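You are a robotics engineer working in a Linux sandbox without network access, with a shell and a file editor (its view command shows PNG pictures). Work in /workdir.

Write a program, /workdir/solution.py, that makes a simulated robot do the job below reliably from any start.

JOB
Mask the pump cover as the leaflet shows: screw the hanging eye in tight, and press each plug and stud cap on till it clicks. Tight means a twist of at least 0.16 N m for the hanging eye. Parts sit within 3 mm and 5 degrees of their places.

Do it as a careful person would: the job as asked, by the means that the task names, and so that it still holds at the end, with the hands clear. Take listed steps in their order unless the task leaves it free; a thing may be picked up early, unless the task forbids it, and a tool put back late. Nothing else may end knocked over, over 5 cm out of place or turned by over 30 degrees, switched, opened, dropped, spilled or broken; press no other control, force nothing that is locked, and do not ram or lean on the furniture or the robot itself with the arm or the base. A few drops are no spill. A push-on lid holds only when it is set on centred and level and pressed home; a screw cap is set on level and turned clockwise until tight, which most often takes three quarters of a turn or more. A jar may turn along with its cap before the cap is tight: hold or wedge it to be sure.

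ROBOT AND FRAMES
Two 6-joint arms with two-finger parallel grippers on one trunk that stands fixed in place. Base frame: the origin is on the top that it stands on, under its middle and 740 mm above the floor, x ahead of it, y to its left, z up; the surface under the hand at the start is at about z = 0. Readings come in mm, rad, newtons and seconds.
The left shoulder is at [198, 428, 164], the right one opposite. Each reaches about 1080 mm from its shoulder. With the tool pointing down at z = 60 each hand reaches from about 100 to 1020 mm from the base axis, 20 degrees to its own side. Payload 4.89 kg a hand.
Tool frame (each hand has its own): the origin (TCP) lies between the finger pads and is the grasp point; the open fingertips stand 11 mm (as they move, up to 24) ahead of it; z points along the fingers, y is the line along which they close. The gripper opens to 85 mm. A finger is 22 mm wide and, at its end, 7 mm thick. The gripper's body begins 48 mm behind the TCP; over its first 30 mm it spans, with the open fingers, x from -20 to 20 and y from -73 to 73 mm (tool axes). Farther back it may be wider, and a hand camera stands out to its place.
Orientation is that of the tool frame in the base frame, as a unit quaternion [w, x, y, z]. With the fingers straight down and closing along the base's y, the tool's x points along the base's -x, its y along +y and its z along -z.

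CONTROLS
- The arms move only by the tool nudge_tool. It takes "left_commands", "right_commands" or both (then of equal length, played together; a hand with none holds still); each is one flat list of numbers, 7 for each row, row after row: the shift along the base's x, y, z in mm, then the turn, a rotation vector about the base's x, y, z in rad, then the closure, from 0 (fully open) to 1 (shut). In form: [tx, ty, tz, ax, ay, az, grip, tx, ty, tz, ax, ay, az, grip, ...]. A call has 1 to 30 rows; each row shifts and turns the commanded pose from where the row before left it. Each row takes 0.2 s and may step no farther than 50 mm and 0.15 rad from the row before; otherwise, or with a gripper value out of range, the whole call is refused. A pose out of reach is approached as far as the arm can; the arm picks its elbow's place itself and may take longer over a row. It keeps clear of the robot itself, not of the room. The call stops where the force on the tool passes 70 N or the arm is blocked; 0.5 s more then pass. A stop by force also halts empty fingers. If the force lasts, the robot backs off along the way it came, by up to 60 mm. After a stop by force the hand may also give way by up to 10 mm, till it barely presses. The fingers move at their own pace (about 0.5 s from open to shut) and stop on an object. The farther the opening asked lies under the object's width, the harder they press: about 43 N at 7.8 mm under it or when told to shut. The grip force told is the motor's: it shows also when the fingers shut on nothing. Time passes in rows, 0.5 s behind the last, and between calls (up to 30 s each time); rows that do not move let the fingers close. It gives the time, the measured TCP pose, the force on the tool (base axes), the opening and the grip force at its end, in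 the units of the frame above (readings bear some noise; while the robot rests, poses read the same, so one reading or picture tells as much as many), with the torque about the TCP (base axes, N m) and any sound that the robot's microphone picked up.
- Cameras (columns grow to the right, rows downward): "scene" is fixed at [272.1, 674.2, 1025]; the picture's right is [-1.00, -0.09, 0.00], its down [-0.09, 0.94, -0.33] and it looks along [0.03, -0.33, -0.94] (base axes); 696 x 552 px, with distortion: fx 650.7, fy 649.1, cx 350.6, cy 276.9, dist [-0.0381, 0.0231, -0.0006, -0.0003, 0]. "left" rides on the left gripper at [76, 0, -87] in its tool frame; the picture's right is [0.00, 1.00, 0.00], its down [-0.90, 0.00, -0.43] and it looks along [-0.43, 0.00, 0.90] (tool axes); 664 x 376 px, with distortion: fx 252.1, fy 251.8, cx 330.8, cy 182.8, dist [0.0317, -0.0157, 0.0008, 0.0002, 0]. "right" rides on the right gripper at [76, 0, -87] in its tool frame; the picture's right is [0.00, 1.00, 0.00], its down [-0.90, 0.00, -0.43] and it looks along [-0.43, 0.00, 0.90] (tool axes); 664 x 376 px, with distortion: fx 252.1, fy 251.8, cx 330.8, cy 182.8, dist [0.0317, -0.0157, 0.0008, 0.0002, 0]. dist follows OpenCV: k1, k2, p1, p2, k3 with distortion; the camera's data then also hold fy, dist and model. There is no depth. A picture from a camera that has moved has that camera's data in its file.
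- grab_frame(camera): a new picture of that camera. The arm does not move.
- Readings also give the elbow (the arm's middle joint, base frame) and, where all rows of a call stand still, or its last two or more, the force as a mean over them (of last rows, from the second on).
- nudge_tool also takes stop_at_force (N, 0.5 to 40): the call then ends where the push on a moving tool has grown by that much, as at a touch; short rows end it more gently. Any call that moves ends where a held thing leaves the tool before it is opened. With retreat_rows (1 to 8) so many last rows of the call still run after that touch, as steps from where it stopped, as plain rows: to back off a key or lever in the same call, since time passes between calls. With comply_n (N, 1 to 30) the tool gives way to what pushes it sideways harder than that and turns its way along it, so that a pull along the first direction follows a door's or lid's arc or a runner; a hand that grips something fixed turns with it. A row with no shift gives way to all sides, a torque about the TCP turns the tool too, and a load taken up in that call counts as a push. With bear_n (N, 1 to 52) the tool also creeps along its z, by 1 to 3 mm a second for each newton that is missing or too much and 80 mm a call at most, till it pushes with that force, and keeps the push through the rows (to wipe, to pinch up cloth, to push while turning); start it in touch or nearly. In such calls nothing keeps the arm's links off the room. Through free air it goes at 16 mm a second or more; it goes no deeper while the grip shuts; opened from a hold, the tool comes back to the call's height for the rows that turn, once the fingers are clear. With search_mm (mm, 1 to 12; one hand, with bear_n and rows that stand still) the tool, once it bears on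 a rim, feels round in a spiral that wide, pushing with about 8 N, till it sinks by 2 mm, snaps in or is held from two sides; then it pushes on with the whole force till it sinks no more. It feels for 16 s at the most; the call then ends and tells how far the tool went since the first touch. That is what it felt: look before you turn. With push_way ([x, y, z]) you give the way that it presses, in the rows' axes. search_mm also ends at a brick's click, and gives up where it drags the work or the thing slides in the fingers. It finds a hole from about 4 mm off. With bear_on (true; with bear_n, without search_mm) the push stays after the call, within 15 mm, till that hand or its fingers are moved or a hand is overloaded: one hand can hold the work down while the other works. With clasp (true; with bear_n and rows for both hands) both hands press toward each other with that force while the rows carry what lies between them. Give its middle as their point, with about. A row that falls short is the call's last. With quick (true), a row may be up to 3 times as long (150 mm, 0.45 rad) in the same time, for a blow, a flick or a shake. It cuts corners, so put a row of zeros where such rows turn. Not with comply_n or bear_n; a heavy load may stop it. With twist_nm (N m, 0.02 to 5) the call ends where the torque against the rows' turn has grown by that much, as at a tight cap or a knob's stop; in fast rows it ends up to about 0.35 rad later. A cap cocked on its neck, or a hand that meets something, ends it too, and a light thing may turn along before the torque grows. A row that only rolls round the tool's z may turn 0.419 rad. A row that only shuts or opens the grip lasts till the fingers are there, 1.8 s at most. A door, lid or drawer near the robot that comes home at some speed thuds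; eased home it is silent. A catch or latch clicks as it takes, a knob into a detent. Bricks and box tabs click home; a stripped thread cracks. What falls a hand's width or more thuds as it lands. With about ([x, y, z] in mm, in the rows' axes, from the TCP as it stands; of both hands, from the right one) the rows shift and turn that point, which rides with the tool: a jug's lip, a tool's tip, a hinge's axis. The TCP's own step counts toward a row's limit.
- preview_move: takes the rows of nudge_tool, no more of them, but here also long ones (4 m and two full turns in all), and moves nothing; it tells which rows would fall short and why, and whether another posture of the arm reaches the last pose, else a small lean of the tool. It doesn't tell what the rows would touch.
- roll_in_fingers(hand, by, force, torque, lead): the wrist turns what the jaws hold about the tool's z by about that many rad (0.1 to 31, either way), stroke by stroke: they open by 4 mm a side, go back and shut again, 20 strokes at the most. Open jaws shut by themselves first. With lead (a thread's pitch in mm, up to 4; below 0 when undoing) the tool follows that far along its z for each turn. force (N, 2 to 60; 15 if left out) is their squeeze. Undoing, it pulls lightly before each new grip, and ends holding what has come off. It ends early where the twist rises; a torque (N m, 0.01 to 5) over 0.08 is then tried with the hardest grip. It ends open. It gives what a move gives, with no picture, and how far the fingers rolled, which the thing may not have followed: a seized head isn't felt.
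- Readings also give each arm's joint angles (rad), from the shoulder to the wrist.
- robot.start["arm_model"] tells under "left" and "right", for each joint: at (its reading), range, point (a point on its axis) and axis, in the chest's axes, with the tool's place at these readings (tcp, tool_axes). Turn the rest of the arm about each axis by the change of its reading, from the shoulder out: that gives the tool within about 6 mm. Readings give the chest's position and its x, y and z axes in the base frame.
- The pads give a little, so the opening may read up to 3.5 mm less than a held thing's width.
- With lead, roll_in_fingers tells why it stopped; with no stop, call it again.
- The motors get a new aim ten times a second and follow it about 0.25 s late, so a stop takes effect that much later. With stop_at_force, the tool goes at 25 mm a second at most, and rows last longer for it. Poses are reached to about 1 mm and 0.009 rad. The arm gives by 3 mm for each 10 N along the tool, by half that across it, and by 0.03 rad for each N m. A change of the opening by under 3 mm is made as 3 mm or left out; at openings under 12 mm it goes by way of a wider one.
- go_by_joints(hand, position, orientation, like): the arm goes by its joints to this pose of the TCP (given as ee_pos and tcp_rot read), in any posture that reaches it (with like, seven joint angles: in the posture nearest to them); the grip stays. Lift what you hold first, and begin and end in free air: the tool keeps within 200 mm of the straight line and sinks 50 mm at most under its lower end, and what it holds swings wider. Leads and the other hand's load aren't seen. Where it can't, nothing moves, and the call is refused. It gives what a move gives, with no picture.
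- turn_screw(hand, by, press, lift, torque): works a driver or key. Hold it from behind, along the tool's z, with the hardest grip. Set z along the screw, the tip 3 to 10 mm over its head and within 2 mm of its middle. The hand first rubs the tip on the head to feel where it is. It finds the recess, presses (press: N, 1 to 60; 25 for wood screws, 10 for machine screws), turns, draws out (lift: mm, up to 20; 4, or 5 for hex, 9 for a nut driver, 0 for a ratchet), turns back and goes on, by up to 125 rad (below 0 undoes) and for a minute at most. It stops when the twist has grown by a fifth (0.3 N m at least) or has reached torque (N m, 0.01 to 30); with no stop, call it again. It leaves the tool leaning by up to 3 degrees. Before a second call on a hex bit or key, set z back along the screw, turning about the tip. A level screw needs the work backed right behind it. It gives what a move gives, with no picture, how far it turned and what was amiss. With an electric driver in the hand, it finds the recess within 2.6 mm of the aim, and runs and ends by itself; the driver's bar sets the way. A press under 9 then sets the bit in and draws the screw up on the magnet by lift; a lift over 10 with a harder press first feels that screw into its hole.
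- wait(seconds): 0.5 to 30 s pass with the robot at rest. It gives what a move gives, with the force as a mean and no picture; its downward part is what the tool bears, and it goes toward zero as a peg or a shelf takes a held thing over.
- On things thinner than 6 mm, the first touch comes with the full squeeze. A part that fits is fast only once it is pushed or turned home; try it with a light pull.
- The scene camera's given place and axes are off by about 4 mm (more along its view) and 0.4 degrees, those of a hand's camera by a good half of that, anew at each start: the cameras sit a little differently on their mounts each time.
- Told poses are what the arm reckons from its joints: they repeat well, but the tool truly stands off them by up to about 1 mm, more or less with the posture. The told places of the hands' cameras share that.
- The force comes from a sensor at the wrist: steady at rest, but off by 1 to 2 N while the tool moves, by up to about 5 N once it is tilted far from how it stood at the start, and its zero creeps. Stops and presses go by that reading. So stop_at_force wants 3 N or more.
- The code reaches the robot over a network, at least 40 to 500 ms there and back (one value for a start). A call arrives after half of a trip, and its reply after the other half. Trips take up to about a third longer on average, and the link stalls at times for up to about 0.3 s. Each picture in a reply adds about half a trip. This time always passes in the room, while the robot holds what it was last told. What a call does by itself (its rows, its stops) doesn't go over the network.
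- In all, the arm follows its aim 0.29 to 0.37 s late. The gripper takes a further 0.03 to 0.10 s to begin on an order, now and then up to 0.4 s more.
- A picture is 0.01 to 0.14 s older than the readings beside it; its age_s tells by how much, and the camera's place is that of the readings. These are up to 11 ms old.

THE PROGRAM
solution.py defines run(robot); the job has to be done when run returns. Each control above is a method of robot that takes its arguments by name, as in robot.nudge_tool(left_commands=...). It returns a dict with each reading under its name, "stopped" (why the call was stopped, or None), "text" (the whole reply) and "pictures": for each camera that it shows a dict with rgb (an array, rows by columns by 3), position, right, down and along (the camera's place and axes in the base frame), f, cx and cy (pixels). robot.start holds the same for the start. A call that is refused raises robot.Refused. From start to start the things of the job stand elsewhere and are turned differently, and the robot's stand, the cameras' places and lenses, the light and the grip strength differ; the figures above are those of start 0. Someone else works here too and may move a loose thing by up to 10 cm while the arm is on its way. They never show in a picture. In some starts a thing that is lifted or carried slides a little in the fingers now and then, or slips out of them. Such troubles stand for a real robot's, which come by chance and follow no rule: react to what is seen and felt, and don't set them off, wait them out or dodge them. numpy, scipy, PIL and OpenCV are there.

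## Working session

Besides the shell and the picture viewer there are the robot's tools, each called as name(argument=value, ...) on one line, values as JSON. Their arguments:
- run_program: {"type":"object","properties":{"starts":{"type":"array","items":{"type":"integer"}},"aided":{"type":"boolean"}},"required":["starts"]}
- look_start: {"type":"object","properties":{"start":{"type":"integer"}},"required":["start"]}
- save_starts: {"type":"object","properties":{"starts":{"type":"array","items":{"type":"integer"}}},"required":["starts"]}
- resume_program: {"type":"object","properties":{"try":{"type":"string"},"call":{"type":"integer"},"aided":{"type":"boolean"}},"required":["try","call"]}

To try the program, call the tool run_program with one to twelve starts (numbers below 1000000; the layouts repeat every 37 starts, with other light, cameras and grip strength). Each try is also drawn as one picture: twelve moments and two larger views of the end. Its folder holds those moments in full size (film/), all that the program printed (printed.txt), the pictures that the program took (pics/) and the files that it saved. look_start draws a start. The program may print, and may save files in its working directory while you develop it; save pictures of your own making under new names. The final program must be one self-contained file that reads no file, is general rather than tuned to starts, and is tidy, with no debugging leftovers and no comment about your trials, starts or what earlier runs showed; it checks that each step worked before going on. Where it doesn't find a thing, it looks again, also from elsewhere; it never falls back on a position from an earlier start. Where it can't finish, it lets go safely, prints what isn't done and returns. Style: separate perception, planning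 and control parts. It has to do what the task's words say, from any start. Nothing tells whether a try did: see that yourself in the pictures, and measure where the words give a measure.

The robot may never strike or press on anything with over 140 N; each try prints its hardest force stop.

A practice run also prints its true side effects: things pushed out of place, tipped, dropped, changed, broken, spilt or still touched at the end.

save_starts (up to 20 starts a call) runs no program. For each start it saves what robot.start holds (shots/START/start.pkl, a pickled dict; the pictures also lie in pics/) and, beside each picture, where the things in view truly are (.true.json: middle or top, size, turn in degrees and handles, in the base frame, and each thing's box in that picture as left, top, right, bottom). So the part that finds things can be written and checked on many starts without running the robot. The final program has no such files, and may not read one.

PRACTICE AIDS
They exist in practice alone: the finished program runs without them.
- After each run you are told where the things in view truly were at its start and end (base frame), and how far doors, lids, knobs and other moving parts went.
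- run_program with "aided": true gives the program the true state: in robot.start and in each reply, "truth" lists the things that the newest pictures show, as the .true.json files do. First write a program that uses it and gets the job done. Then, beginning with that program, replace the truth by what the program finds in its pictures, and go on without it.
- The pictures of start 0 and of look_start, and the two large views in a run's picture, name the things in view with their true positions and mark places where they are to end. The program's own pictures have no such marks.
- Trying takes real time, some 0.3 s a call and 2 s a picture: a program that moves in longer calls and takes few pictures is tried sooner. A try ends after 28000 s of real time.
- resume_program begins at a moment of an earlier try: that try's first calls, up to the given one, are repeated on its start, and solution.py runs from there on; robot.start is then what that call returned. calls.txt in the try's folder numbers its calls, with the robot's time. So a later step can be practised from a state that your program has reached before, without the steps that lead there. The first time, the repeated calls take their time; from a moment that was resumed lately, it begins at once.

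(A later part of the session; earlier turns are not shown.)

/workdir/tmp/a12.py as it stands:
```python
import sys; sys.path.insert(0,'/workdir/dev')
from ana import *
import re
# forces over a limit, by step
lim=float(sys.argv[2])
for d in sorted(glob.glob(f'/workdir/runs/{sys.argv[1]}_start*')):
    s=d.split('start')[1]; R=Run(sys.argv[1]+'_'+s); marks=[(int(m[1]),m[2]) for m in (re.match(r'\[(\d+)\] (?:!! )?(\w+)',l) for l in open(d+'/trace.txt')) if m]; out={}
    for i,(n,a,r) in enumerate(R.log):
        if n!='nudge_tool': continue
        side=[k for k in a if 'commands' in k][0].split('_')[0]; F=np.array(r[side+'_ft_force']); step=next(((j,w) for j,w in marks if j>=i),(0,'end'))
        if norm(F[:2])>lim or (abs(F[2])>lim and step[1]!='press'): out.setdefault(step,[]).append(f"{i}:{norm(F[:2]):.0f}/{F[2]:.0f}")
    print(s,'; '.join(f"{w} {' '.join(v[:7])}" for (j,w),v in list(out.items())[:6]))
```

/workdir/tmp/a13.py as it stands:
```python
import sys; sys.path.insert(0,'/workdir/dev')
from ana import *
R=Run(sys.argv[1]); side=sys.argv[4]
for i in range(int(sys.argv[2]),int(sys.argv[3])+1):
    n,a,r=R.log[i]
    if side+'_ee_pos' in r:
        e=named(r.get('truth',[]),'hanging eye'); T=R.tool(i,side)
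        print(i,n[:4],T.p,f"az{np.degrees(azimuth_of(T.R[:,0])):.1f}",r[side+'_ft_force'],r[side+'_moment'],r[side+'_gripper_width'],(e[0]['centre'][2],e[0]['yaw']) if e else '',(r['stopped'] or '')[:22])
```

```bash
cd /workdir && export OMP_NUM_THREADS=1; grep -h "stroke" runs/026_start14/trace.txt | cut -c1-100 | tail -22; grep -h "stroke True" runs/026_start*/trace.txt; grep -h "lead_in" runs/026_start*/trace.txt | awk '{print $3}' | sort | uniq -c;  grep -h "feel_for" runs/026_start*/trace.txt | sed 's/.*hand)://' | sort | uniq -c; python3 tmp/a12.py 026 20 | head -30; python3 tmp/a2.py 026 | cut -c1-200 | head -30
```

```text
[67] sweep left tilt-15 end0 stroke90 m4.4 
[95] stroke False 0.10 F[0.3 1.7 0.1] w35.5 
[122] stroke False 0.10 F[0.2 1.1 0. ] w7.6 
[153] stroke False 0.11 F[0.4 1.8 0. ] w35.5 
[182] stroke False 0.13 F[ 0.8  1.8 -0.1] w7.6 
[197] stroke False 0.12 F[ 0.4  2.  -0.1] w35.5 
[222] stroke False 0.10 F[ 0.3  1.4 -0.5] w7.6 
[249] stroke False 0.10 F[ 0.   1.6 -0.5] w35.5 
[264] stroke False 0.09 F[ 0.   1.2 -0.1] w7.6 
[283] stroke False 0.09 F[-0.2  1.2  0. ] w35.5 
[306] stroke False 0.08 F[0.  1.4 0.2] w7.6 
[329] stroke False 0.08 F[ 0.2  1.2 -0.3] w35.5 
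[344] stroke False 0.07 F[ 0.4  0.7 -0.7] w7.6 
[361] stroke False 0.13 F[ 0.2  1.7 -0.1] w35.5 
[396] stroke False 0.11 F[ 0.5  1.6 -1.1] w7.9 
[409] stroke False 0.08 F[ 0.5  1.6 -0.3] w35.5 
[436] stroke False 0.13 F[ 0.7  1.7 -0.3] w7.9 
[449] stroke True 0.22 F[ 0.2  0.1 -0.1] w35.5 
[250] stroke True 0.26 F[ 0.1 -0.1 -0.3] w7.9 
[144] stroke True 0.23 F[ 0.3  0.  -0.2] w8.0 
[665] stroke True 0.33 F[ 0.6 -0.1  0.9] w8.0 
[127] stroke True 0.22 F[-0.7 -0.5  0.5] w8.1 
[449] stroke True 0.22 F[ 0.2  0.1 -0.1] w35.5 
[145] stroke True 0.22 F[-0.4 -0.4  0.1] w8.1 
[134] stroke True 0.26 F[0.  0.5 1. ] w7.9 
[169] stroke True 0.23 F[-0.2 -0.2  0.4] w8.0 
[148] stroke True 0.24 F[-0.8  0.   0.2] w7.9 
[130] stroke True 0.24 F[ 0.4 -0.2  0.2] w8.0 
[128] stroke True 0.24 F[-0.1  0.1  0.3] w8.1 
[133] stroke True 0.23 F[0.1 0.2 0.3] w8.0 
[554] stroke True 0.30 F[ 0.9 -0.2 -0.1] w8.0 
     86 True
      7  it sank and bears again, or is held fro 
     17  it sank and bears again, or is held from 
      1 [286] feel_for_hole [350.8 290.2  42.8] None 
      1 [314] feel_for_hole [398.9 304.8  41.9] None 
      1 [326] feel_for_hole [ 382.1 -292.1   42.7] None 
      1 [362] feel_for_hole [ 299.  -387.1   49.1] None 
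      1 [372] feel_for_hole [325.9 384.5  45.1] None 
      1 [376] feel_for_hole [374.9 345.8  46.1] None 
      1 [405] feel_for_hole [177.5 220.1  42.8] None 
      1 [466] feel_for_hole [ 383.9 -256.5   39.8] None 
      1 [466] feel_for_hole [180.  242.3  43.5] None 
      1 [500] feel_for_hole [ 176.  -169.6   48.5] None 
      1 [510] feel_for_hole [318.  233.1  44. ] None 
      1 [658] feel_for_hole [322.6 356.2  53.3] None 
      1 [708] feel_for_hole [ 209.4 -197.3   48.6] None 
      1 [747] feel_for_hole [ 322.9 -371.6   47.8] None 
      1 [79] feel_for_hole [339.3 248.3  65.1] None 
10 
11 
12 
13 
14 
15 
16 
3 
6 
7 
8 
9 
10 72 hangi grip [ 7.2 -0.  19.1] [74 t4 LEFT [251.3 -48.1  79.2]]
10 110 hangi grip [ 6.  -0.  19.7] [112 t5 LEFT [ 332.5 -108.   139.9]]
10 147 hangi grip [ 3.   0.  14.9] [146 t0] [-15.3  -0.7   7.5 -42.6] [149 t8] [-14.7  -0.3   7.8 -11.2]
10 267 large grip [-7.2  0.   5.1] [266 t0] [   6.5    0.5   16.7 -143.1] [269 t9] [  6.3   0.2  17.3 -21.1]
10 616 stud  grip [ 4.8  0.  22.3] [620 t9] [ 1.7  0.8 -1.2  3.7]
11 178 large grip [ 0.   0.  26.7] [180 t5] [ 0.   0.4 -2.4  2.7]
11 564 stud  grip [-2.3 -0.  24.8] [567 t13] [ 0.8  0.4 -2.2  1.8]
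14 523 small grip [-6.1 -0.  25. ] [525 t6] [-1.  -1.3  0.7  2.8]
7 315 stud  grip [ 4.7  0.  20.7] [320 t14] [ 2.7  0.1 -0.7  0.8]
8 318 small grip [-1.8 -0.  28.2] [322 t10] [-1.4  1.3  0.7  1.9]
122 picks
```

```bash
cd /workdir && export OMP_NUM_THREADS=1; python3 tmp/a13.py 026_14 96 128 left | grep -v "nudg.* 7\.6" | cut -c1-140; echo; python3 tmp/a13.py 026_14 434 452 left | cut -c1-140
```

```text
96 nudg [ 183.7 -348.2   67.6] az-10.1 [0.1, 1.9, -0.3] [-0.25, 0.04, 0.06] 44.4 (50.0, -100.0) 
97 nudg [ 180.7 -341.8   76.8] az79.8 [1.0, 0.0, -0.4] [0.01, 0.11, -0.04] 44.4 (50.0, -100.0) 
98 nudg [ 180.7 -341.8   76.7] az79.8 [1.3, -0.1, -0.5] [0.03, 0.16, -0.06] 44.4 (50.0, -100.0) 
99 wait [ 180.7 -341.8   76.7] az79.8 [1.1, -0.3, -0.6] [0.05, 0.13, -0.05] 44.4 (50.0, -100.0) 
102 wait [ 185.5 -344.9   76.3] az28.3 [0.2, 1.3, -0.2] [-0.17, 0.02, 0.0] 7.6 (50.0, -151.0) 
104 wait [ 185.7 -345.4   76.2] az22.8 [1.5, 0.1, -0.2] [-0.22, 0.15, 0.05] 7.6 (50.0, -157.0) 
106 wait [ 185.5 -345.8   76.5] az17.7 [0.5, 1.4, -0.1] [-0.19, 0.08, 0.08] 7.6 (50.0, -162.0) 
108 wait [ 185.6 -346.1   76.5] az14.2 [0.9, 0.5, -0.3] [-0.2, 0.11, 0.08] 7.6 (50.0, -166.0) 
110 wait [ 185.8 -346.4   76.3] az10.7 [0.1, 0.8, -0.2] [-0.23, 0.02, 0.09] 7.6 (50.0, -169.0) 
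112 wait [ 185.8 -346.7   76.3] az7.3 [0.3, 2.0, -0.2] [-0.26, 0.08, 0.1] 7.6 (50.0, -172.0) 
114 wait [ 185.8 -347.2   76.3] az4.8 [0.2, 1.1, -0.3] [-0.25, 0.08, 0.1] 7.6 (50.0, -175.0) 
116 wait [ 185.8 -347.4   76.3] az2.3 [0.2, 0.9, -0.5] [-0.23, 0.1, 0.08] 7.6 (50.0, -177.0) 
118 wait [ 185.7 -347.8   76.2] az-1.1 [0.1, 0.6, -0.3] [-0.23, 0.04, 0.1] 7.6 (50.0, 179.0) 
120 wait [ 185.6 -348.1   76.2] az-4.3 [0.4, 1.0, 0.2] [-0.24, 0.06, 0.1] 7.6 (50.0, 176.0) 
122 wait [ 185.6 -348.3   76.3] az-6.8 [0.2, 1.1, 0.0] [-0.25, 0.04, 0.09] 7.6 (50.0, 173.0) 
123 nudg [ 185.6 -348.3   76.3] az-6.8 [0.2, 2.1, 0.0] [-0.27, 0.03, 0.06] 43.9 (50.0, 174.0) 
124 nudg [ 179.9 -343.4   67.5] az83.3 [0.9, -0.6, 0.5] [0.16, 0.09, -0.06] 43.9 (50.0, 174.0) 
125 nudg [ 179.9 -343.4   67.4] az83.1 [1.0, -0.4, 0.6] [0.12, 0.12, -0.05] 43.9 (50.0, 174.0) 
126 wait [ 179.9 -343.4   67.4] az83.1 [0.9, -0.2, 0.5] [0.08, 0.1, -0.05] 43.9 (50.0, 174.0) 
127 nudg [ 180.3 -343.9   67.8] az83.2 [4.0, -0.3, 0.2] [0.09, 0.1, -0.05] 35.5 (50.0, 173.0) 
128 nudg [ 182.7 -344.6   67.5] az46.0 [1.7, 0.5, -0.1] [-0.07, 0.11, -0.07] 35.5 (49.0, 136.0) stopped in row 7 (left

434 wait [ 184.2 -347.9   76.3] az-5.4 [0.5, 1.4, -1.1] [-0.22, 0.09, 0.08] 7.9 (45.0, -5.0) 
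435 nudg [ 184.2 -348.2   76.3] az-8.5 [0.8, 2.3, -0.4] [-0.26, 0.11, 0.12] 7.9 (45.0, -8.0) 
436 wait [ 184.2 -348.1   76.3] az-8.5 [0.7, 1.7, -0.3] [-0.27, 0.12, 0.12] 7.9 (45.0, -8.0) 
437 nudg [ 184.2 -348.2   76.3] az-8.5 [1.0, 2.0, -0.6] [-0.25, 0.17, 0.08] 43.9 (45.0, -8.0) 
438 nudg [ 179.2 -343.8   67.1] az82.3 [1.4, 0.0, -0.1] [0.01, 0.17, -0.06] 43.9 (45.0, -8.0) 
439 nudg [ 180.4 -344.    67.3] az82.1 [0.8, -0.1, -0.1] [0.02, 0.09, -0.04] 43.9 (45.0, -8.0) 
440 wait [ 180.4 -344.    67.3] az82.1 [0.9, -0.3, 0.0] [0.06, 0.09, -0.04] 43.9 (45.0, -8.0) 
441 nudg [ 180.1 -344.    67.5] az82.1 [-0.4, -0.4, 0.6] [0.04, 0.12, -0.05] 35.5 (45.0, -8.0) 
442 nudg [ 181.7 -344.4   67.6] az56.6 [1.0, 0.5, -0.3] [-0.07, 0.1, -0.15] 35.5 (45.0, -34.0) stopped in row 6 (left
443 wait [ 181.6 -344.4   67.6] az56.9 [1.1, 0.0, -0.3] [-0.01, 0.11, -0.17] 35.5 (45.0, -33.0) 
444 nudg [ 181.9 -344.6   67.6] az51.6 [1.6, 0.1, -0.3] [-0.01, 0.21, 0.16] 35.5 (45.0, -39.0) 
445 wait [ 181.9 -344.6   67.6] az51.6 [1.7, 0.0, -0.8] [-0.03, 0.23, 0.16] 35.5 (45.0, -39.0) 
446 nudg [ 182.  -344.6   67.6] az50.5 [1.0, 0.2, -0.2] [-0.04, 0.15, 0.2] 35.5 (45.0, -40.0) 
447 wait [ 182.  -344.6   67.6] az50.4 [1.0, 0.5, -0.3] [-0.06, 0.15, 0.18] 35.5 (45.0, -40.0) 
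448 nudg [ 182.  -344.7   67.6] az49.3 [0.2, 0.0, 0.0] [0.0, 0.07, 0.23] 35.5 (45.0, -41.0) 
449 wait [ 182.  -344.7   67.6] az49.3 [0.2, 0.1, -0.1] [0.01, 0.08, 0.22] 35.5 (45.0, -41.0) 
450 nudg [ 182.1 -344.7   67.5] az48.8 [0.7, 0.3, -0.1] [-0.02, 0.11, -0.01] 44.4 (45.0, -41.0) 
451 nudg [ 181.9 -344.5  112.4] az48.8 [1.6, 0.5, -1.1] [-0.08, 0.23, -0.06] 44.4 (45.0, -41.0) 
```

```bash
cd /workdir && export OMP_NUM_THREADS=1; grep -c "stroke True" runs/026_start*/trace.txt | grep -v ":[01]"; for s in 11 15; do grep -B14 -A14 "stroke True 0.3" runs/026_start$s/trace.txt | cut -c1-150 | grep -v "green\|blue\|red"; done; grep -h "standing_part.*steel\|standing_part None" runs/026_start*/trace.txt | cut -c1-120
```

```text
runs/026_start11/trace.txt:2
runs/026_start9/trace.txt:2
[623] pressing right [169.1 361.   70.4] m-1.2 lean-8 
[635] press True 
[647] fit_cover d[-0.3 -0.   0. ] 0.02 s0.76 n888 
[647] standing_part <steel [239.5 303.7  51.4] az-162 el83 s0.53 l1.00> d[-1.2  0.4 -1.6] 
[656] fit_cover d[-0.2 -0.   0. ] 0.01 s0.68 n673 
[656] standing_part <steel [240.4 303.   53.7] az17 el89 s0.63 l1.00> d[-0.3 -0.3 -4.3] 
[656] sweep right tilt0 end158 stroke180 m16.1 
[665] stroke True 0.33 F[ 0.6 -0.1  0.9] w8.0 
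[667] screw -4.2728837018339965 
[679] fit_cover d[ 0.1 -0.1  0. ] 0.01 s0.71 n892 
[679] standing_part <steel [240.9 303.5  52.3] az-142 el86 s0.48 l1.00> d[ 0.1  0.2 -0.7] 
[185] standing_part <steel [ 319.6 -176.1   57. ] az100 el89 s0.58 l1.00> d[-1.3 -0.3 -1. ] 
[651] standing_part <steel [ 319.6 -175.9   51.9] az-155 el90 s0.53 l1.00> d[ 0.2  0.3 -1.1] 
[68] standing_part <steel [240.2 303.9  57.2] az-87 el89 s0.62 l1.00> d[-0.1 -1.9 -0.8] 
[647] standing_part <steel [239.5 303.7  51.4] az-162 el83 s0.53 l1.00> d[-1.2  0.4 -1.6] 
[656] standing_part <steel [240.4 303.   53.7] az17 el89 s0.63 l1.00> d[-0.3 -0.3 -4.3] 
[679] standing_part <steel [240.9 303.5  52.3] az-142 el86 s0.48 l1.00> d[ 0.1  0.2 -0.7] 
[68] standing_part <steel [284.7 210.9  57.5] az112 el87 s0.48 l1.00> d[-0.7  0.  -0.5] 
[67] standing_part <steel [ 179.8 -346.9   57.9] az-113 el90 s0.62 l1.00> d[ 0.   0.3 -0.1] 
[853] standing_part <steel [ 180.8 -348.3   52.2] az35 el89 s0.60 l1.00> d[-0.  -0.1 -0.8] 
[90] standing_part <steel [319.3 246.1  57.2] az-175 el87 s0.49 l1.00> d[-0.4 -0.5 -0.8] 
[588] standing_part <steel [319.5 247.8  53.4] az-69 el85 s0.45 l1.00> d[ 0.1 -0.2  0.4] 
[67] standing_part <steel [319.1 213.7  56.5] az143 el90 s0.61 l1.00> d[ 0.2 -0.9 -1.5] 
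[435] standing_part <steel [317.5 214.3  51.9] az126 el89 s0.60 l1.00> d[ 0.5 -0.3 -1.1] 
[89] standing_part <steel [242.  294.1  57.7] az40 el89 s0.51 l1.00> d[ 0.7  0.8 -0.3] 
[688] standing_part <steel [241.3 295.1  52.4] az35 el87 s0.53 l1.00> d[ 0.4  0.6 -0.6] 
[89] standing_part <steel [ 303.3 -236.9   57.6] az96 el89 s0.58 l1.00> d[ 0.7 -0.4 -0.4] 
[429] standing_part <steel [ 302.1 -236.9   52.2] az-115 el88 s0.59 l1.00> d[ 0.2 -0.1 -0.8] 
[67] standing_part <steel [284.9 211.2  58.3] az-153 el87 s0.42 l1.00> d[-0.9 -0.8  0.3] 
[466] standing_part <steel [285.3 209.8  52. ] az138 el89 s0.50 l1.00> d[ 0.2  0.  -1. ] 
[67] standing_part <steel [ 320.8 -175.6   57.6] az-132 el89 s0.59 l1.00> d[-0.  -0.2 -0.4] 
[530] standing_part <steel [ 321.2 -174.7   52.1] az105 el86 s0.48 l1.00> d[ 0.6 -0.1 -0.9] 
[68] standing_part <steel [286.6 294.1  57.5] az39 el90 s0.67 l1.00> d[ 0.5  0.2 -0.5] 
[535] standing_part <steel [286.5 294.   52.2] az-29 el83 s0.47 l1.00> d[ 0.1 -0.2 -0.8] 
[544] standing_part <steel [286.  293.8  53.2] az-169 el89 s0.56 l1.00> d[-0.3 -0.4 -4.8] 
[568] standing_part <steel [286.6 293.8  52.2] az157 el86 s0.49 l1.00> d[ 0.3 -0.4 -0.8] 
```

```bash
cd /workdir && ls dev/src && wc -l dev/src/*.py && cat dev/src/44_worker.py
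```

```text
00_head.py
10_models.py
20_view.py
22_search.py
24_fit.py
26_parts.py
28_scene.py
30_motion.py
32_plan.py
34_planner.py
40_arm.py
44_worker.py
50_job.py
   182 dev/src/00_head.py
   219 dev/src/10_models.py
   113 dev/src/20_view.py
   176 dev/src/22_search.py
   158 dev/src/24_fit.py
   123 dev/src/26_parts.py
   152 dev/src/28_scene.py
   146 dev/src/30_motion.py
   200 dev/src/32_plan.py
   120 dev/src/34_planner.py
   139 dev/src/40_arm.py
   200 dev/src/44_worker.py
   190 dev/src/50_job.py
  2118 total
# ======================================================================================
# Control: what one arm does at the bench
# ======================================================================================

class Worker:
    MOST_PUSH = 52.0        # N
    TIGHT = 0.23            # N m, a good margin over the 0.16 that is asked

    def __init__(self, arm, other, scene, planner):
        self.arm, self.other, self.scene, self.planner, self.chain = arm, other, scene, planner, arm.chain
        self.held = None    # the part in the fingers, with its pose in the tool frame
        self.width = 0.0    # of that part between the pads

    # ---- getting about ----

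    def space(self, opening):
        low = self.scene.strip(Scene.FRONT, Scene.WALL, 25)
        return Space(self.chain, self.scene.solids() + self.other.chain.solids(self.other.joints) + [low], opening, self.held)

    def travel(self, joints, opening=FULL_OPENING, then=()):
        """Goes to a posture; empty fingers take the given opening on the way."""
        if not self.held:
            self.arm.asked = opening
        for waypoints in islice(self.space(self.width if self.held else opening).routes(self.arm.joints, joints), 5):
            path = self.arm.path(waypoints)
            if self.arm.can_follow(path, then):
                self.arm.through(path)
                return
        raise Failure("no free way for the arm")

    def hover_over(self, tool, opening):
        with self.planner.trying(tool):
            self.travel(self.chain.joints(tool.shifted(UP * HOVER)), opening, [tool])

    def park(self):
        self.travel(self.planner.parking[self.chain])

    def views_from(self, postures):
        """Pictures from those of the postures that can be reached."""
        views = []
        for joints in postures:
            try:
                self.travel(joints)
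                views.append(self.arm.look())
            except Failure:
                self.withdraw()
        if len(views) < min(2, len(postures)):
            raise Failure("the camera cannot be brought into place")
        return views

    def views_of(self, target, count=3, distance=175, variety=0.0):
        return self.views_from(viewpoints(self.space(FULL_OPENING), self.arm.joints, target, distance, count, variety))

    def views_down(self, places, way):
        """Pictures straight down from the places, with their upper edge toward way."""
        axes = pointing_down(azimuth_of(way), CAMERA_SLANT)
        return self.views_from([self.chain.joints(camera_pose(place, axes)) for place in places])

    def withdraw(self):
        """Gets the hand out of the work after a failure; a part that it still holds is laid down."""
        arm = self.arm
        arm.rest()
        if self.held and arm.opening < 4:
            self.scene.lose(self.held.kind, arm.pose.p)
            self.held = None
        if not self.held and arm.asked < arm.opening + 2:
            arm.set_opening(min(arm.opening + RELEASE, FULL_OPENING))
        if arm.pose.p[2] < 120:
            arm.rise(HOVER if arm.pose.p[2] < 90 else HOVER / 2)
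        if self.held:
            self.lay(self.planner.laying(self.chain, self.held, self.width, arm.pose.p))

    # ---- taking and placing ----

    def pick(self, part, grasp):
        arm = self.arm
        self.hover_over(grasp.tool, grasp.opening)
        if not still_there(arm.look(), part, self.scene.hiders()):
            raise Failure(f"the {part.kind.name} has moved")
        if arm.glide(grasp.tool, step=5, stop_at_force=6) and arm.pose.gap(grasp.tool)[0] > 2:
            self.planner.failed.append(grasp.tool)
            raise Failure("the fingers met something on their way down")
        arm.set_opening(0)
        if arm.opening < 5:
            self.planner.failed.append(grasp.tool)
            raise Failure(f"the fingers missed the {part.kind.name}")
        self.scene.loose.remove(part)
        x, _, z = grasp.tool.local(arm.pose.p)
        self.held, self.width = replace(grasp.held, pose=grasp.held.pose.shifted([-x, 0, -z])), max(grasp.width, arm.opening)
        arm.rise(HOVER, step=8)
        if arm.opening < 4:
            raise Failure("the part slipped out of the fingers")

    def let_go(self):
        """Opens the fingers and takes them away upward; gives the part as it is left."""
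        arm = self.arm
        part, self.held = replace(self.held, pose=arm.pose @ self.held.pose, likeness=1.0), None
        self.scene.loose.append(part)
        arm.set_opening(min(self.width + RELEASE, FULL_OPENING))
        arm.rise(HOVER, step=6)
        return part

    def lay(self, placing):
        if placing is None:
            raise Failure(f"no place to lay the {self.held.kind.name} down")
        self.hover_over(placing.tool, placing.opening)
        self.arm.glide(placing.tool.shifted(UP * 12), step=5, stop_at_force=6)
        self.arm.glide(placing.tool.shifted(UP * 0.3), step=1.5, stop_at_force=4)
        return self.let_go()

    def stand_in_seat(self):
        """Stands the part in hand in a free seat and lets go; gives (seat, part)."""
        arm, scene = self.arm, self.scene
        placing = self.planner.seating(self.chain, self.held, self.width)
        seat, on_cover = placing.seat, scene.cover.inverse() @ placing.tool
        self.hover_over(placing.tool, placing.opening)
        scene.refit_cover([arm.look()], [replace(self.held, pose=arm.pose @ self.held.pose)])
        goal = scene.cover @ on_cover
        if arm.glide(goal.shifted(UP * (seat.entry + 5)), step=4, stop_at_force=6) or not self.lead_in(goal, seat):
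            self.planner.failed.append(placing.tool)
            raise Failure(f"the {seat.kind.name} does not go into its seat")
        return seat, self.let_go()

    def lead_in(self, goal, seat):
        """Lowers the part gently into its seat, and feels for that if the part meets the rim; tells whether it is in."""
        arm, along = self.arm, unit(np.cross(goal.R[:, 1], UP))

        def entered():
            return seat.entry - (arm.pose.p[2] - goal.p[2]) > 3.5

        for shift in (0, 4, -4):
            tried = goal.shifted(shift * along)
            if shift:
                clear = max(goal.p[2] + seat.entry + 5, arm.pose.p[2] + 4)
                arm.through([Pose(at_height(place, clear), goal.R) for place in (arm.aim.p, arm.aim.p, tried.p)])
            arm.glide(tried, step=0.8, stop_at_force=4)
            if not entered():
                arm.feel_for_hole(4)
            if entered():
                return True
        return False

    # ---- fastening ----

    def press(self, placing):
        """Presses with the shut fingertips, ever harder; tells whether it clicked."""
        arm, clicks = self.arm, self.arm.link.clicks
        self.hover_over(placing.tool, 0)
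        arm.glide(placing.tool.shifted(UP * 9), step=5, stop_at_force=6)
        arm.rest()
        idle = arm.force[2]
        if not arm.glide(placing.tool.shifted(-4 * UP), step=0.8, stop_at_force=4):
            raise Failure("the fingertips found nothing to press")
        while arm.link.clicks == clicks and arm.force[2] - idle < self.MOST_PUSH and arm.pose.p[2] > placing.tool.p[2] - 8:
            arm.send([(0, 0, -0.8, 0, 0, 0)] * 3)
        arm.rise(HOVER)
        return arm.link.clicks > clicks

    def screw(self, eye, sweep):
        """Turns the eye stroke by stroke till it is tight; gives the azimuth of its ring's axis."""
        arm, axis, ring = self.arm, eye.pose.p, azimuth_of(eye.pose.R[:, 0])
        for count in range(int(7 * 2 * np.pi / sweep.stroke)):
            start = sweep.end + (ring + np.pi / 2 - sweep.end - 0.05) % sweep.stroke + 0.05
            tool = turning_pose(axis, start, sweep.tilt, by_rim=abs(np.cos(start - ring)) > 0.7)
            if count:
                back = (start - azimuth_of(arm.aim.R[:, 0]) + 0.5) % (2 * np.pi) - 0.5
                arm.swing(axis, back, tool.p - axis - turn(UP * back) @ (arm.aim.p - axis))
                arm.through([tool])
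            else:
                self.hover_over(tool, EYE_OPENING)
                if arm.glide(tool, step=3, stop_at_force=6):
                    raise Failure("the fingers met something on their way to the eye")
            tight = self.stroke(axis, start - sweep.end, sweep.end)
            ring += azimuth_of(arm.pose.R[:, 0]) - start
            pull = arm.force
            arm.set_opening(EYE_OPENING)
            axis = axis + np.clip(0.05 * (pull - arm.force), -0.7, 0.7)
            if tight:
                arm.rise(HOVER)
                return ring
        raise Failure("the eye does not get tight")

    def stroke(self, axis, angle, end):
        """Grips the eye and turns it clockwise to the azimuth end, in small steps once it resists; tells whether it is tight."""
        arm = self.arm
        arm.rest()
        idle = arm.twist_about(axis)
        arm.set_opening(0)
        if arm.opening < 4:
            raise Failure("the eye is not in its seat")
        snug = arm.swing(axis, -angle, -UP * THREAD_PITCH * angle / (2 * np.pi), twist_nm=0.1)
        while snug or arm.twist_about(axis) - idle > 0.1:
            arm.rest()
            lack = self.TIGHT - (arm.twist_about(axis) - idle)
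            if lack <= 0 or np.sin(azimuth_of(arm.pose.R[:, 0]) - end) < -0.1:
                return lack <= 0
            arm.swing(axis, -np.clip(0.7 * lack, 0.02, 0.1), np.zeros(3))
        return False
```

```bash
cd /workdir && cat dev/src/50_job.py && cat dev/src/40_arm.py
```

```text
# ======================================================================================
# The job
# ======================================================================================

class Job:
    ATTEMPTS = 14       # for each part

    def __init__(self, robot):
        link, self.scene = Link(robot), Scene(robot.start)
        arms = [Arm(link, side) for side in (self.scene.near_side, self.scene.far_side)]
        self.planner = Planner(self.scene, [arm.chain for arm in arms], lambda chain: arms[chain is arms[1].chain].joints)
        self.near, self.far = (Worker(arm, other, self.scene, self.planner) for arm, other in (arms, arms[::-1]))
        self.worker, self.surveys = self.near, 0

    def run(self):
        self.far.arm.rise(max(400 - self.far.arm.pose.p[2], 1))
        self.far.park()
        for _ in range(3):
            for kind in (EYE, *COLOURED):
                while self.scene.free_seats(kind):
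                    self.persist(self.fit_next, kind)
            self.persist(self.check_all)
            if len(self.scene.fitted) == len(SEATS):
                return
        raise Failure("parts do not stay in their seats")

    def persist(self, step, *arguments):
        """Repeats a step till it says that it is done; after a failure the hand first withdraws."""
        trouble, stuck = Failure("the step does not come to an end"), False
        for _ in range(self.ATTEMPTS):
            try:
                if stuck:
                    self.worker.withdraw()
                    stuck = False
                if step(*arguments):
                    return
            except Failure as failure:
                trouble, stuck = failure, True
        raise trouble

    def use(self, chain):
        """Parks the working arm and takes the other one, if need be."""
        if chain is not self.worker.chain:
            self.worker.park()
            self.worker = self.near if chain is self.near.chain else self.far
            if self.scene.whole:
                self.calibrate([])

    def chains(self):
        """Both arms, the working one first."""
        return [self.worker.chain, self.worker.other.chain]

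    # ---- looking ----

    def survey(self):
        """Looks the whole bench over; each time from other places."""
        scene, shift = self.scene, (0, 70, -70)[self.surveys % 3]
        scene.whole, self.surveys = False, self.surveys + 1
        self.use(self.near.chain)
        row = scene.place(np.linspace(680, 110, 5) + shift, np.array([30, 70, 20, 70, 50]), 400)
        views = self.worker.views_down(row, -scene.back)
        scene.spot_cover(views)
        others = self.worker.views_down(scene.place(np.array([230, 560]) + shift, np.array([80, 80]), 400), scene.back)
        scene.spot_leaflet(views + others)
        views = self.calibrate(views) + others
        scene.spot_leaflet(views)
        scene.spot_holders(views)
        scene.review(views)
        scene.whole = True

    def calibrate(self, views):
        """Measures the cover, and the working arm's camera with it; gives all views used."""
        views = views + self.worker.views_of(self.scene.cover.p + 30 * UP, 4 if views else 5, 200, variety=0.4)
        fit = calibrate(views, self.scene.cover, solids_of(self.scene.fitted.values()))
        if fit.support < 0.3:
            self.scene.whole = False
            raise Failure("the cover cannot be made out")
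        self.scene.move_cover(fit.pose)
        return views

    def inspect(self, part):
        """Looks at a part from close by, and follows it if it has been moved; gives it as it is now."""
        scene, kind = self.scene, part.kind
        for _ in range(3):
            aim = part.pose.p
            views = self.worker.views_of(aim)
            scene.loose.remove(part)
            scene.review(views, aim)
            part = min(scene.loose_of(kind), key=lambda other: norm(other.pose.p - aim) - 300 * other.likeness * (kind is EYE), default=None)
            if part is None or norm(part.pose.p - aim) > 130:
                break
            if norm(part.pose.p - aim) < 25:
                if kind is not EYE or part.likeness > 0.38:
                    return part
                scene.loose.remove(part)
                break
        raise Failure(f"the {kind.name} is not where it was seen")

    def look_at_seat(self, seat, part):
        """The part as it stands in its seat; None if it does not."""
        views = self.worker.views_of(part.pose.p, 2 if seat.kind is not EYE else 3)
        self.scene.refit_cover(views)
        return self.scene.standing_part(views, seat, part.pose)

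    def check_all(self):
        """Looks whether every part is still home; those that are not count as loose again."""
        scene = self.scene
        views = self.worker.views_of(scene.cover.p + 40 * UP, 4, 230)
        scene.refit_cover(views)
        for seat, part in list(scene.fitted.items()):
            if not scene.is_home(seat, scene.standing_part(views, seat, part.pose)):
                scene.loose.append(scene.fitted.pop(seat))
        return True

    # ---- doing ----

    def fit_next(self, kind):
        """Takes one more part of a kind a stage on; tells whether it is home."""
        scene = self.scene
        if not scene.whole or not scene.loose_of(kind):
            self.survey()
        parts = scene.loose_of(kind)[:1 if kind is EYE else None]
        if not parts:
            raise Failure(f"no {kind.name} is to be seen")
        for part in parts:
            if not part.support:
                self.inspect(part)
                return False
            if scene.seat_under(part):
                return self.fasten(scene.seat_under(part), part)
        plan = self.planner.transfer(parts, self.chains())
        self.use(plan.chain)
        part = self.inspect(plan.part)
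        if scene.seat_under(part):
            return False
        plan = self.planner.transfer([part], [plan.chain])
        if plan.direct:
            self.worker.pick(part, plan.grasp)
            return self.fasten(*self.worker.stand_in_seat())
        laying = self.planner.laying(plan.chain, plan.grasp.held, plan.grasp.width, part.pose.p, part)
        if laying is None:
            self.planner.failed.append(plan.grasp.tool)
            raise Failure(f"no place to lay the {kind.name} down")
        self.worker.pick(part, plan.grasp)
        self.worker.lay(laying)
        return False

    def fasten(self, seat, part):
        scene = self.scene
        yaw = azimuth_of(scene.cover.R.T @ part.pose.R[:, 0])
        seen = self.look_at_seat(seat, replace(part, pose=seated_pose(scene.cover, seat, seat.depth, yaw)))
        scene.loose.remove(part)
        if seen is None or scene.seat_under(seen) is not seat:
            scene.lose(seat.kind, part.pose.p)
            raise Failure(f"the {seat.kind.name} does not stand in its seat")
        part = replace(seen, pose=seated_pose(scene.cover, seat, seat.depth, azimuth_of(scene.cover.R.T @ seen.pose.R[:, 0])))
        scene.loose.append(part)
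        if seat.kind is EYE:
            chain, sweep = self.planner.sweep(part, self.chains())
            self.use(chain)
            with self.planner.trying(sweep.tool):
                yaw = self.worker.screw(part, sweep) - azimuth_of(scene.cover.R[:, 0])
        else:
            chain, placing = self.planner.pressing(part, self.chains())
            self.use(chain)
            with self.planner.trying(placing.tool):
                if not self.worker.press(placing):
                    raise Failure(f"the {seat.kind.name} did not click")
        scene.loose = [other for other in scene.loose if other is not part and other.kind is not EYE]
        scene.fitted[seat] = replace(part, pose=seated_pose(scene.cover, seat, seat.depth + seat.travel, yaw))
        return True

    def finish(self):
        """Leaves the hands empty and clear of the work, and tells what is not done."""
        try:
            self.persist(lambda: self.worker.withdraw() or True)
        except Failure as failure:
            print(f"The hand could not withdraw: {failure}.")
        for kind in (EYE, *COLOURED):
            if self.scene.free_seats(kind):
                print(f"Not done: {len(self.scene.free_seats(kind))} x {kind.name}.")


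def run(robot):
    job = Job(robot)
    try:
        job.run()
    except Failure as failure:
        print(f"Giving up: {failure}.")
    job.finish()
# ======================================================================================
# Control: one arm
# ======================================================================================

class Link:
    """The line to the robot; keeps its newest readings and counts the clicks that it hears."""

    def __init__(self, robot):
        self.robot, self.reading, self.clicks = robot, robot.start, 0

    def ask(self, control, **arguments):
        try:
            reply = getattr(self.robot, control)(**arguments)
        except self.robot.Refused as refusal:
            raise Failure(f"{control} was refused: {refusal}") from refusal
        self.clicks += any(line.startswith("heard") and ("snap" in line or "click" in line) for line in reply["text"].splitlines())
        return reply

    def call(self, control, **arguments):
        self.reading = self.ask(control, **arguments)
        return self.reading


class Arm:
    """Moves of one arm. Rows are steps from the commanded pose; aim follows that pose, guided by the readings."""
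    STEP, TURN_STEP, MOST_ROWS = 45.0, 0.13, 30

    def __init__(self, link, side):
        self.link, self.side = link, side
        self.chain = Chain(side, link.robot.start)
        self.mount = Mount()
        self.aim, self.asked = self.pose, FULL_OPENING

    def _read(self, name):
        return np.array(self.link.reading[f"{self.side}_{name}"], float)

    @property
    def pose(self):
        return Pose(self._read("ee_pos"), Rotation.from_quat(np.roll(self._read("tcp_rot"), -1)).as_matrix())

    @property
    def joints(self):
        return np.delete(self._read("joint angles"), 2)

    @property
    def force(self):
        return self._read("ft_force")

    def twist_about(self, axis):
        """The torque on the tool about the upright line through a point, in N m."""
        return float(self._read("moment")[2] + np.cross(self.pose.p - axis, self.force)[2] / 1000)

    @property
    def opening(self):
        return float(self._read("gripper_width"))

    def look(self):
        picture = self.link.ask("grab_frame", camera=self.side)["pictures"][self.side]
        return View(picture, self.mount, self.pose, self.opening, self.chain.solids(self.joints)[:4])

    def _rows(self, steps):
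        closure = np.clip(1 - self.asked / FULL_OPENING, 0, 1)
        return {f"{self.side}_commands": [float(x) for step in steps for x in (*step, closure)]}

    def _steps(self, poses):
        return [(*(b.p - a.p), *turn_vector(b.R @ a.R.T)) for a, b in zip([self.aim, *poses], poses)]

    def send(self, steps, **options):
        """Plays steps (shift, turn); tells whether a touch or a twist that the options ask for has ended them."""
        for first in range(0, len(steps), self.MOST_ROWS):
            rows = np.array(steps[first:first + self.MOST_ROWS], float)
            reply = self.link.call("nudge_tool", **self._rows(rows), **options)
            stop = reply["stopped"] or ("out of reach" if "out of reach" in reply["text"] else None)
            for row in rows:
                self.aim = Pose(self.aim.p + row[:3], turn(row[3:]) @ self.aim.R)
            if stop or "bear_n" in options:
                self.aim = self.pose
            if stop and "left the tool" in stop:
                raise Failure("the part slipped out of the fingers")
            if stop and (not options or stop == "out of reach"):
                raise Failure(f"a move fell short: {stop}")
            if stop:
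                return True
        return False

    def through(self, poses, **options):
        """Goes through poses; tells whether a touch has ended that. Only in free air do the readings correct the aim."""
        touched = self.send(self._steps(poses), **options)
        if not options:
            way, swing = self.aim.gap(self.pose)
            self.aim = self.aim.toward(self.pose, 1.0 if way > 1.6 or swing > 0.03 else 0.25)
        return touched

    def glide(self, goal, step=STEP, **options):
        """Goes straight to a pose; tells whether a touch or a twist has ended that."""
        way, swing = self.aim.gap(goal)
        count = int(max(way / step, swing / self.TURN_STEP)) + 1
        return self.through([self.aim.toward(goal, (k + 1) / count) for k in range(count)], **options)

    def rise(self, height, step=15):
        self.glide(self.aim.shifted(UP * height), step)

    def swing(self, axis, angle, shift, **options):
        """Turns about the upright line through a point, and shifts evenly meanwhile; tells whether a twist has ended that."""
        shares = np.linspace(0, 1, int(abs(angle) / self.TURN_STEP) + 2)[1:]
        poses = [Pose(axis + share * shift, turn(UP * share * angle)) @ self.aim.shifted(-axis) for share in shares]
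        return self.send(self._steps(poses), **options)

    def path(self, waypoints):
        """Poses, a row apart, along straight lines in joint space."""
        poses = []
        for a, b in zip(waypoints, waypoints[1:]):
            tools = self.chain.frames(np.linspace(a, b, 200))[0]
            swings = Rotation.from_matrix(tools.R[1:] @ np.swapaxes(tools.R[:-1], 1, 2)).magnitude()
            effort = np.cumsum(np.maximum.reduce([norm(np.diff(tools.p, axis=0), axis=1) / self.STEP, swings / self.TURN_STEP,
                                                  np.full(199, np.abs(b - a).max() / 199 / 0.2)]) + 1e-9)
            count = int(effort[-1]) + 1
            shares = np.interp(np.arange(1, count + 1) / count * effort[-1], effort, np.arange(1, 200) / 199)
            poses += [self.chain.pose(a + share * (b - a)) for share in shares]
        return poses

    def can_follow(self, path, then=()):
        """Whether the robot says that it can go along a path, and then on to further poses."""
        samples = [path[k] for k in np.unique(np.linspace(0, len(path) - 1, self.MOST_ROWS - len(then)).round().astype(int))]
        return "every row is in reach" in self.link.ask("preview_move", **self._rows(self._steps(samples + list(then))))["text"]

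    def feel_for_hole(self, width):
        """Bears down lightly and circles, till what the fingers hold sinks in."""
        self.send([np.zeros(6)], bear_n=5, search_mm=width, push_way=[0, 0, -1])

    def set_opening(self, opening):
        self.asked = opening
        self.send([np.zeros(6)])

    def rest(self):
        """Stands still for a moment, which steadies the readings of force and twist."""
        self.link.call("wait", seconds=0.5)
```

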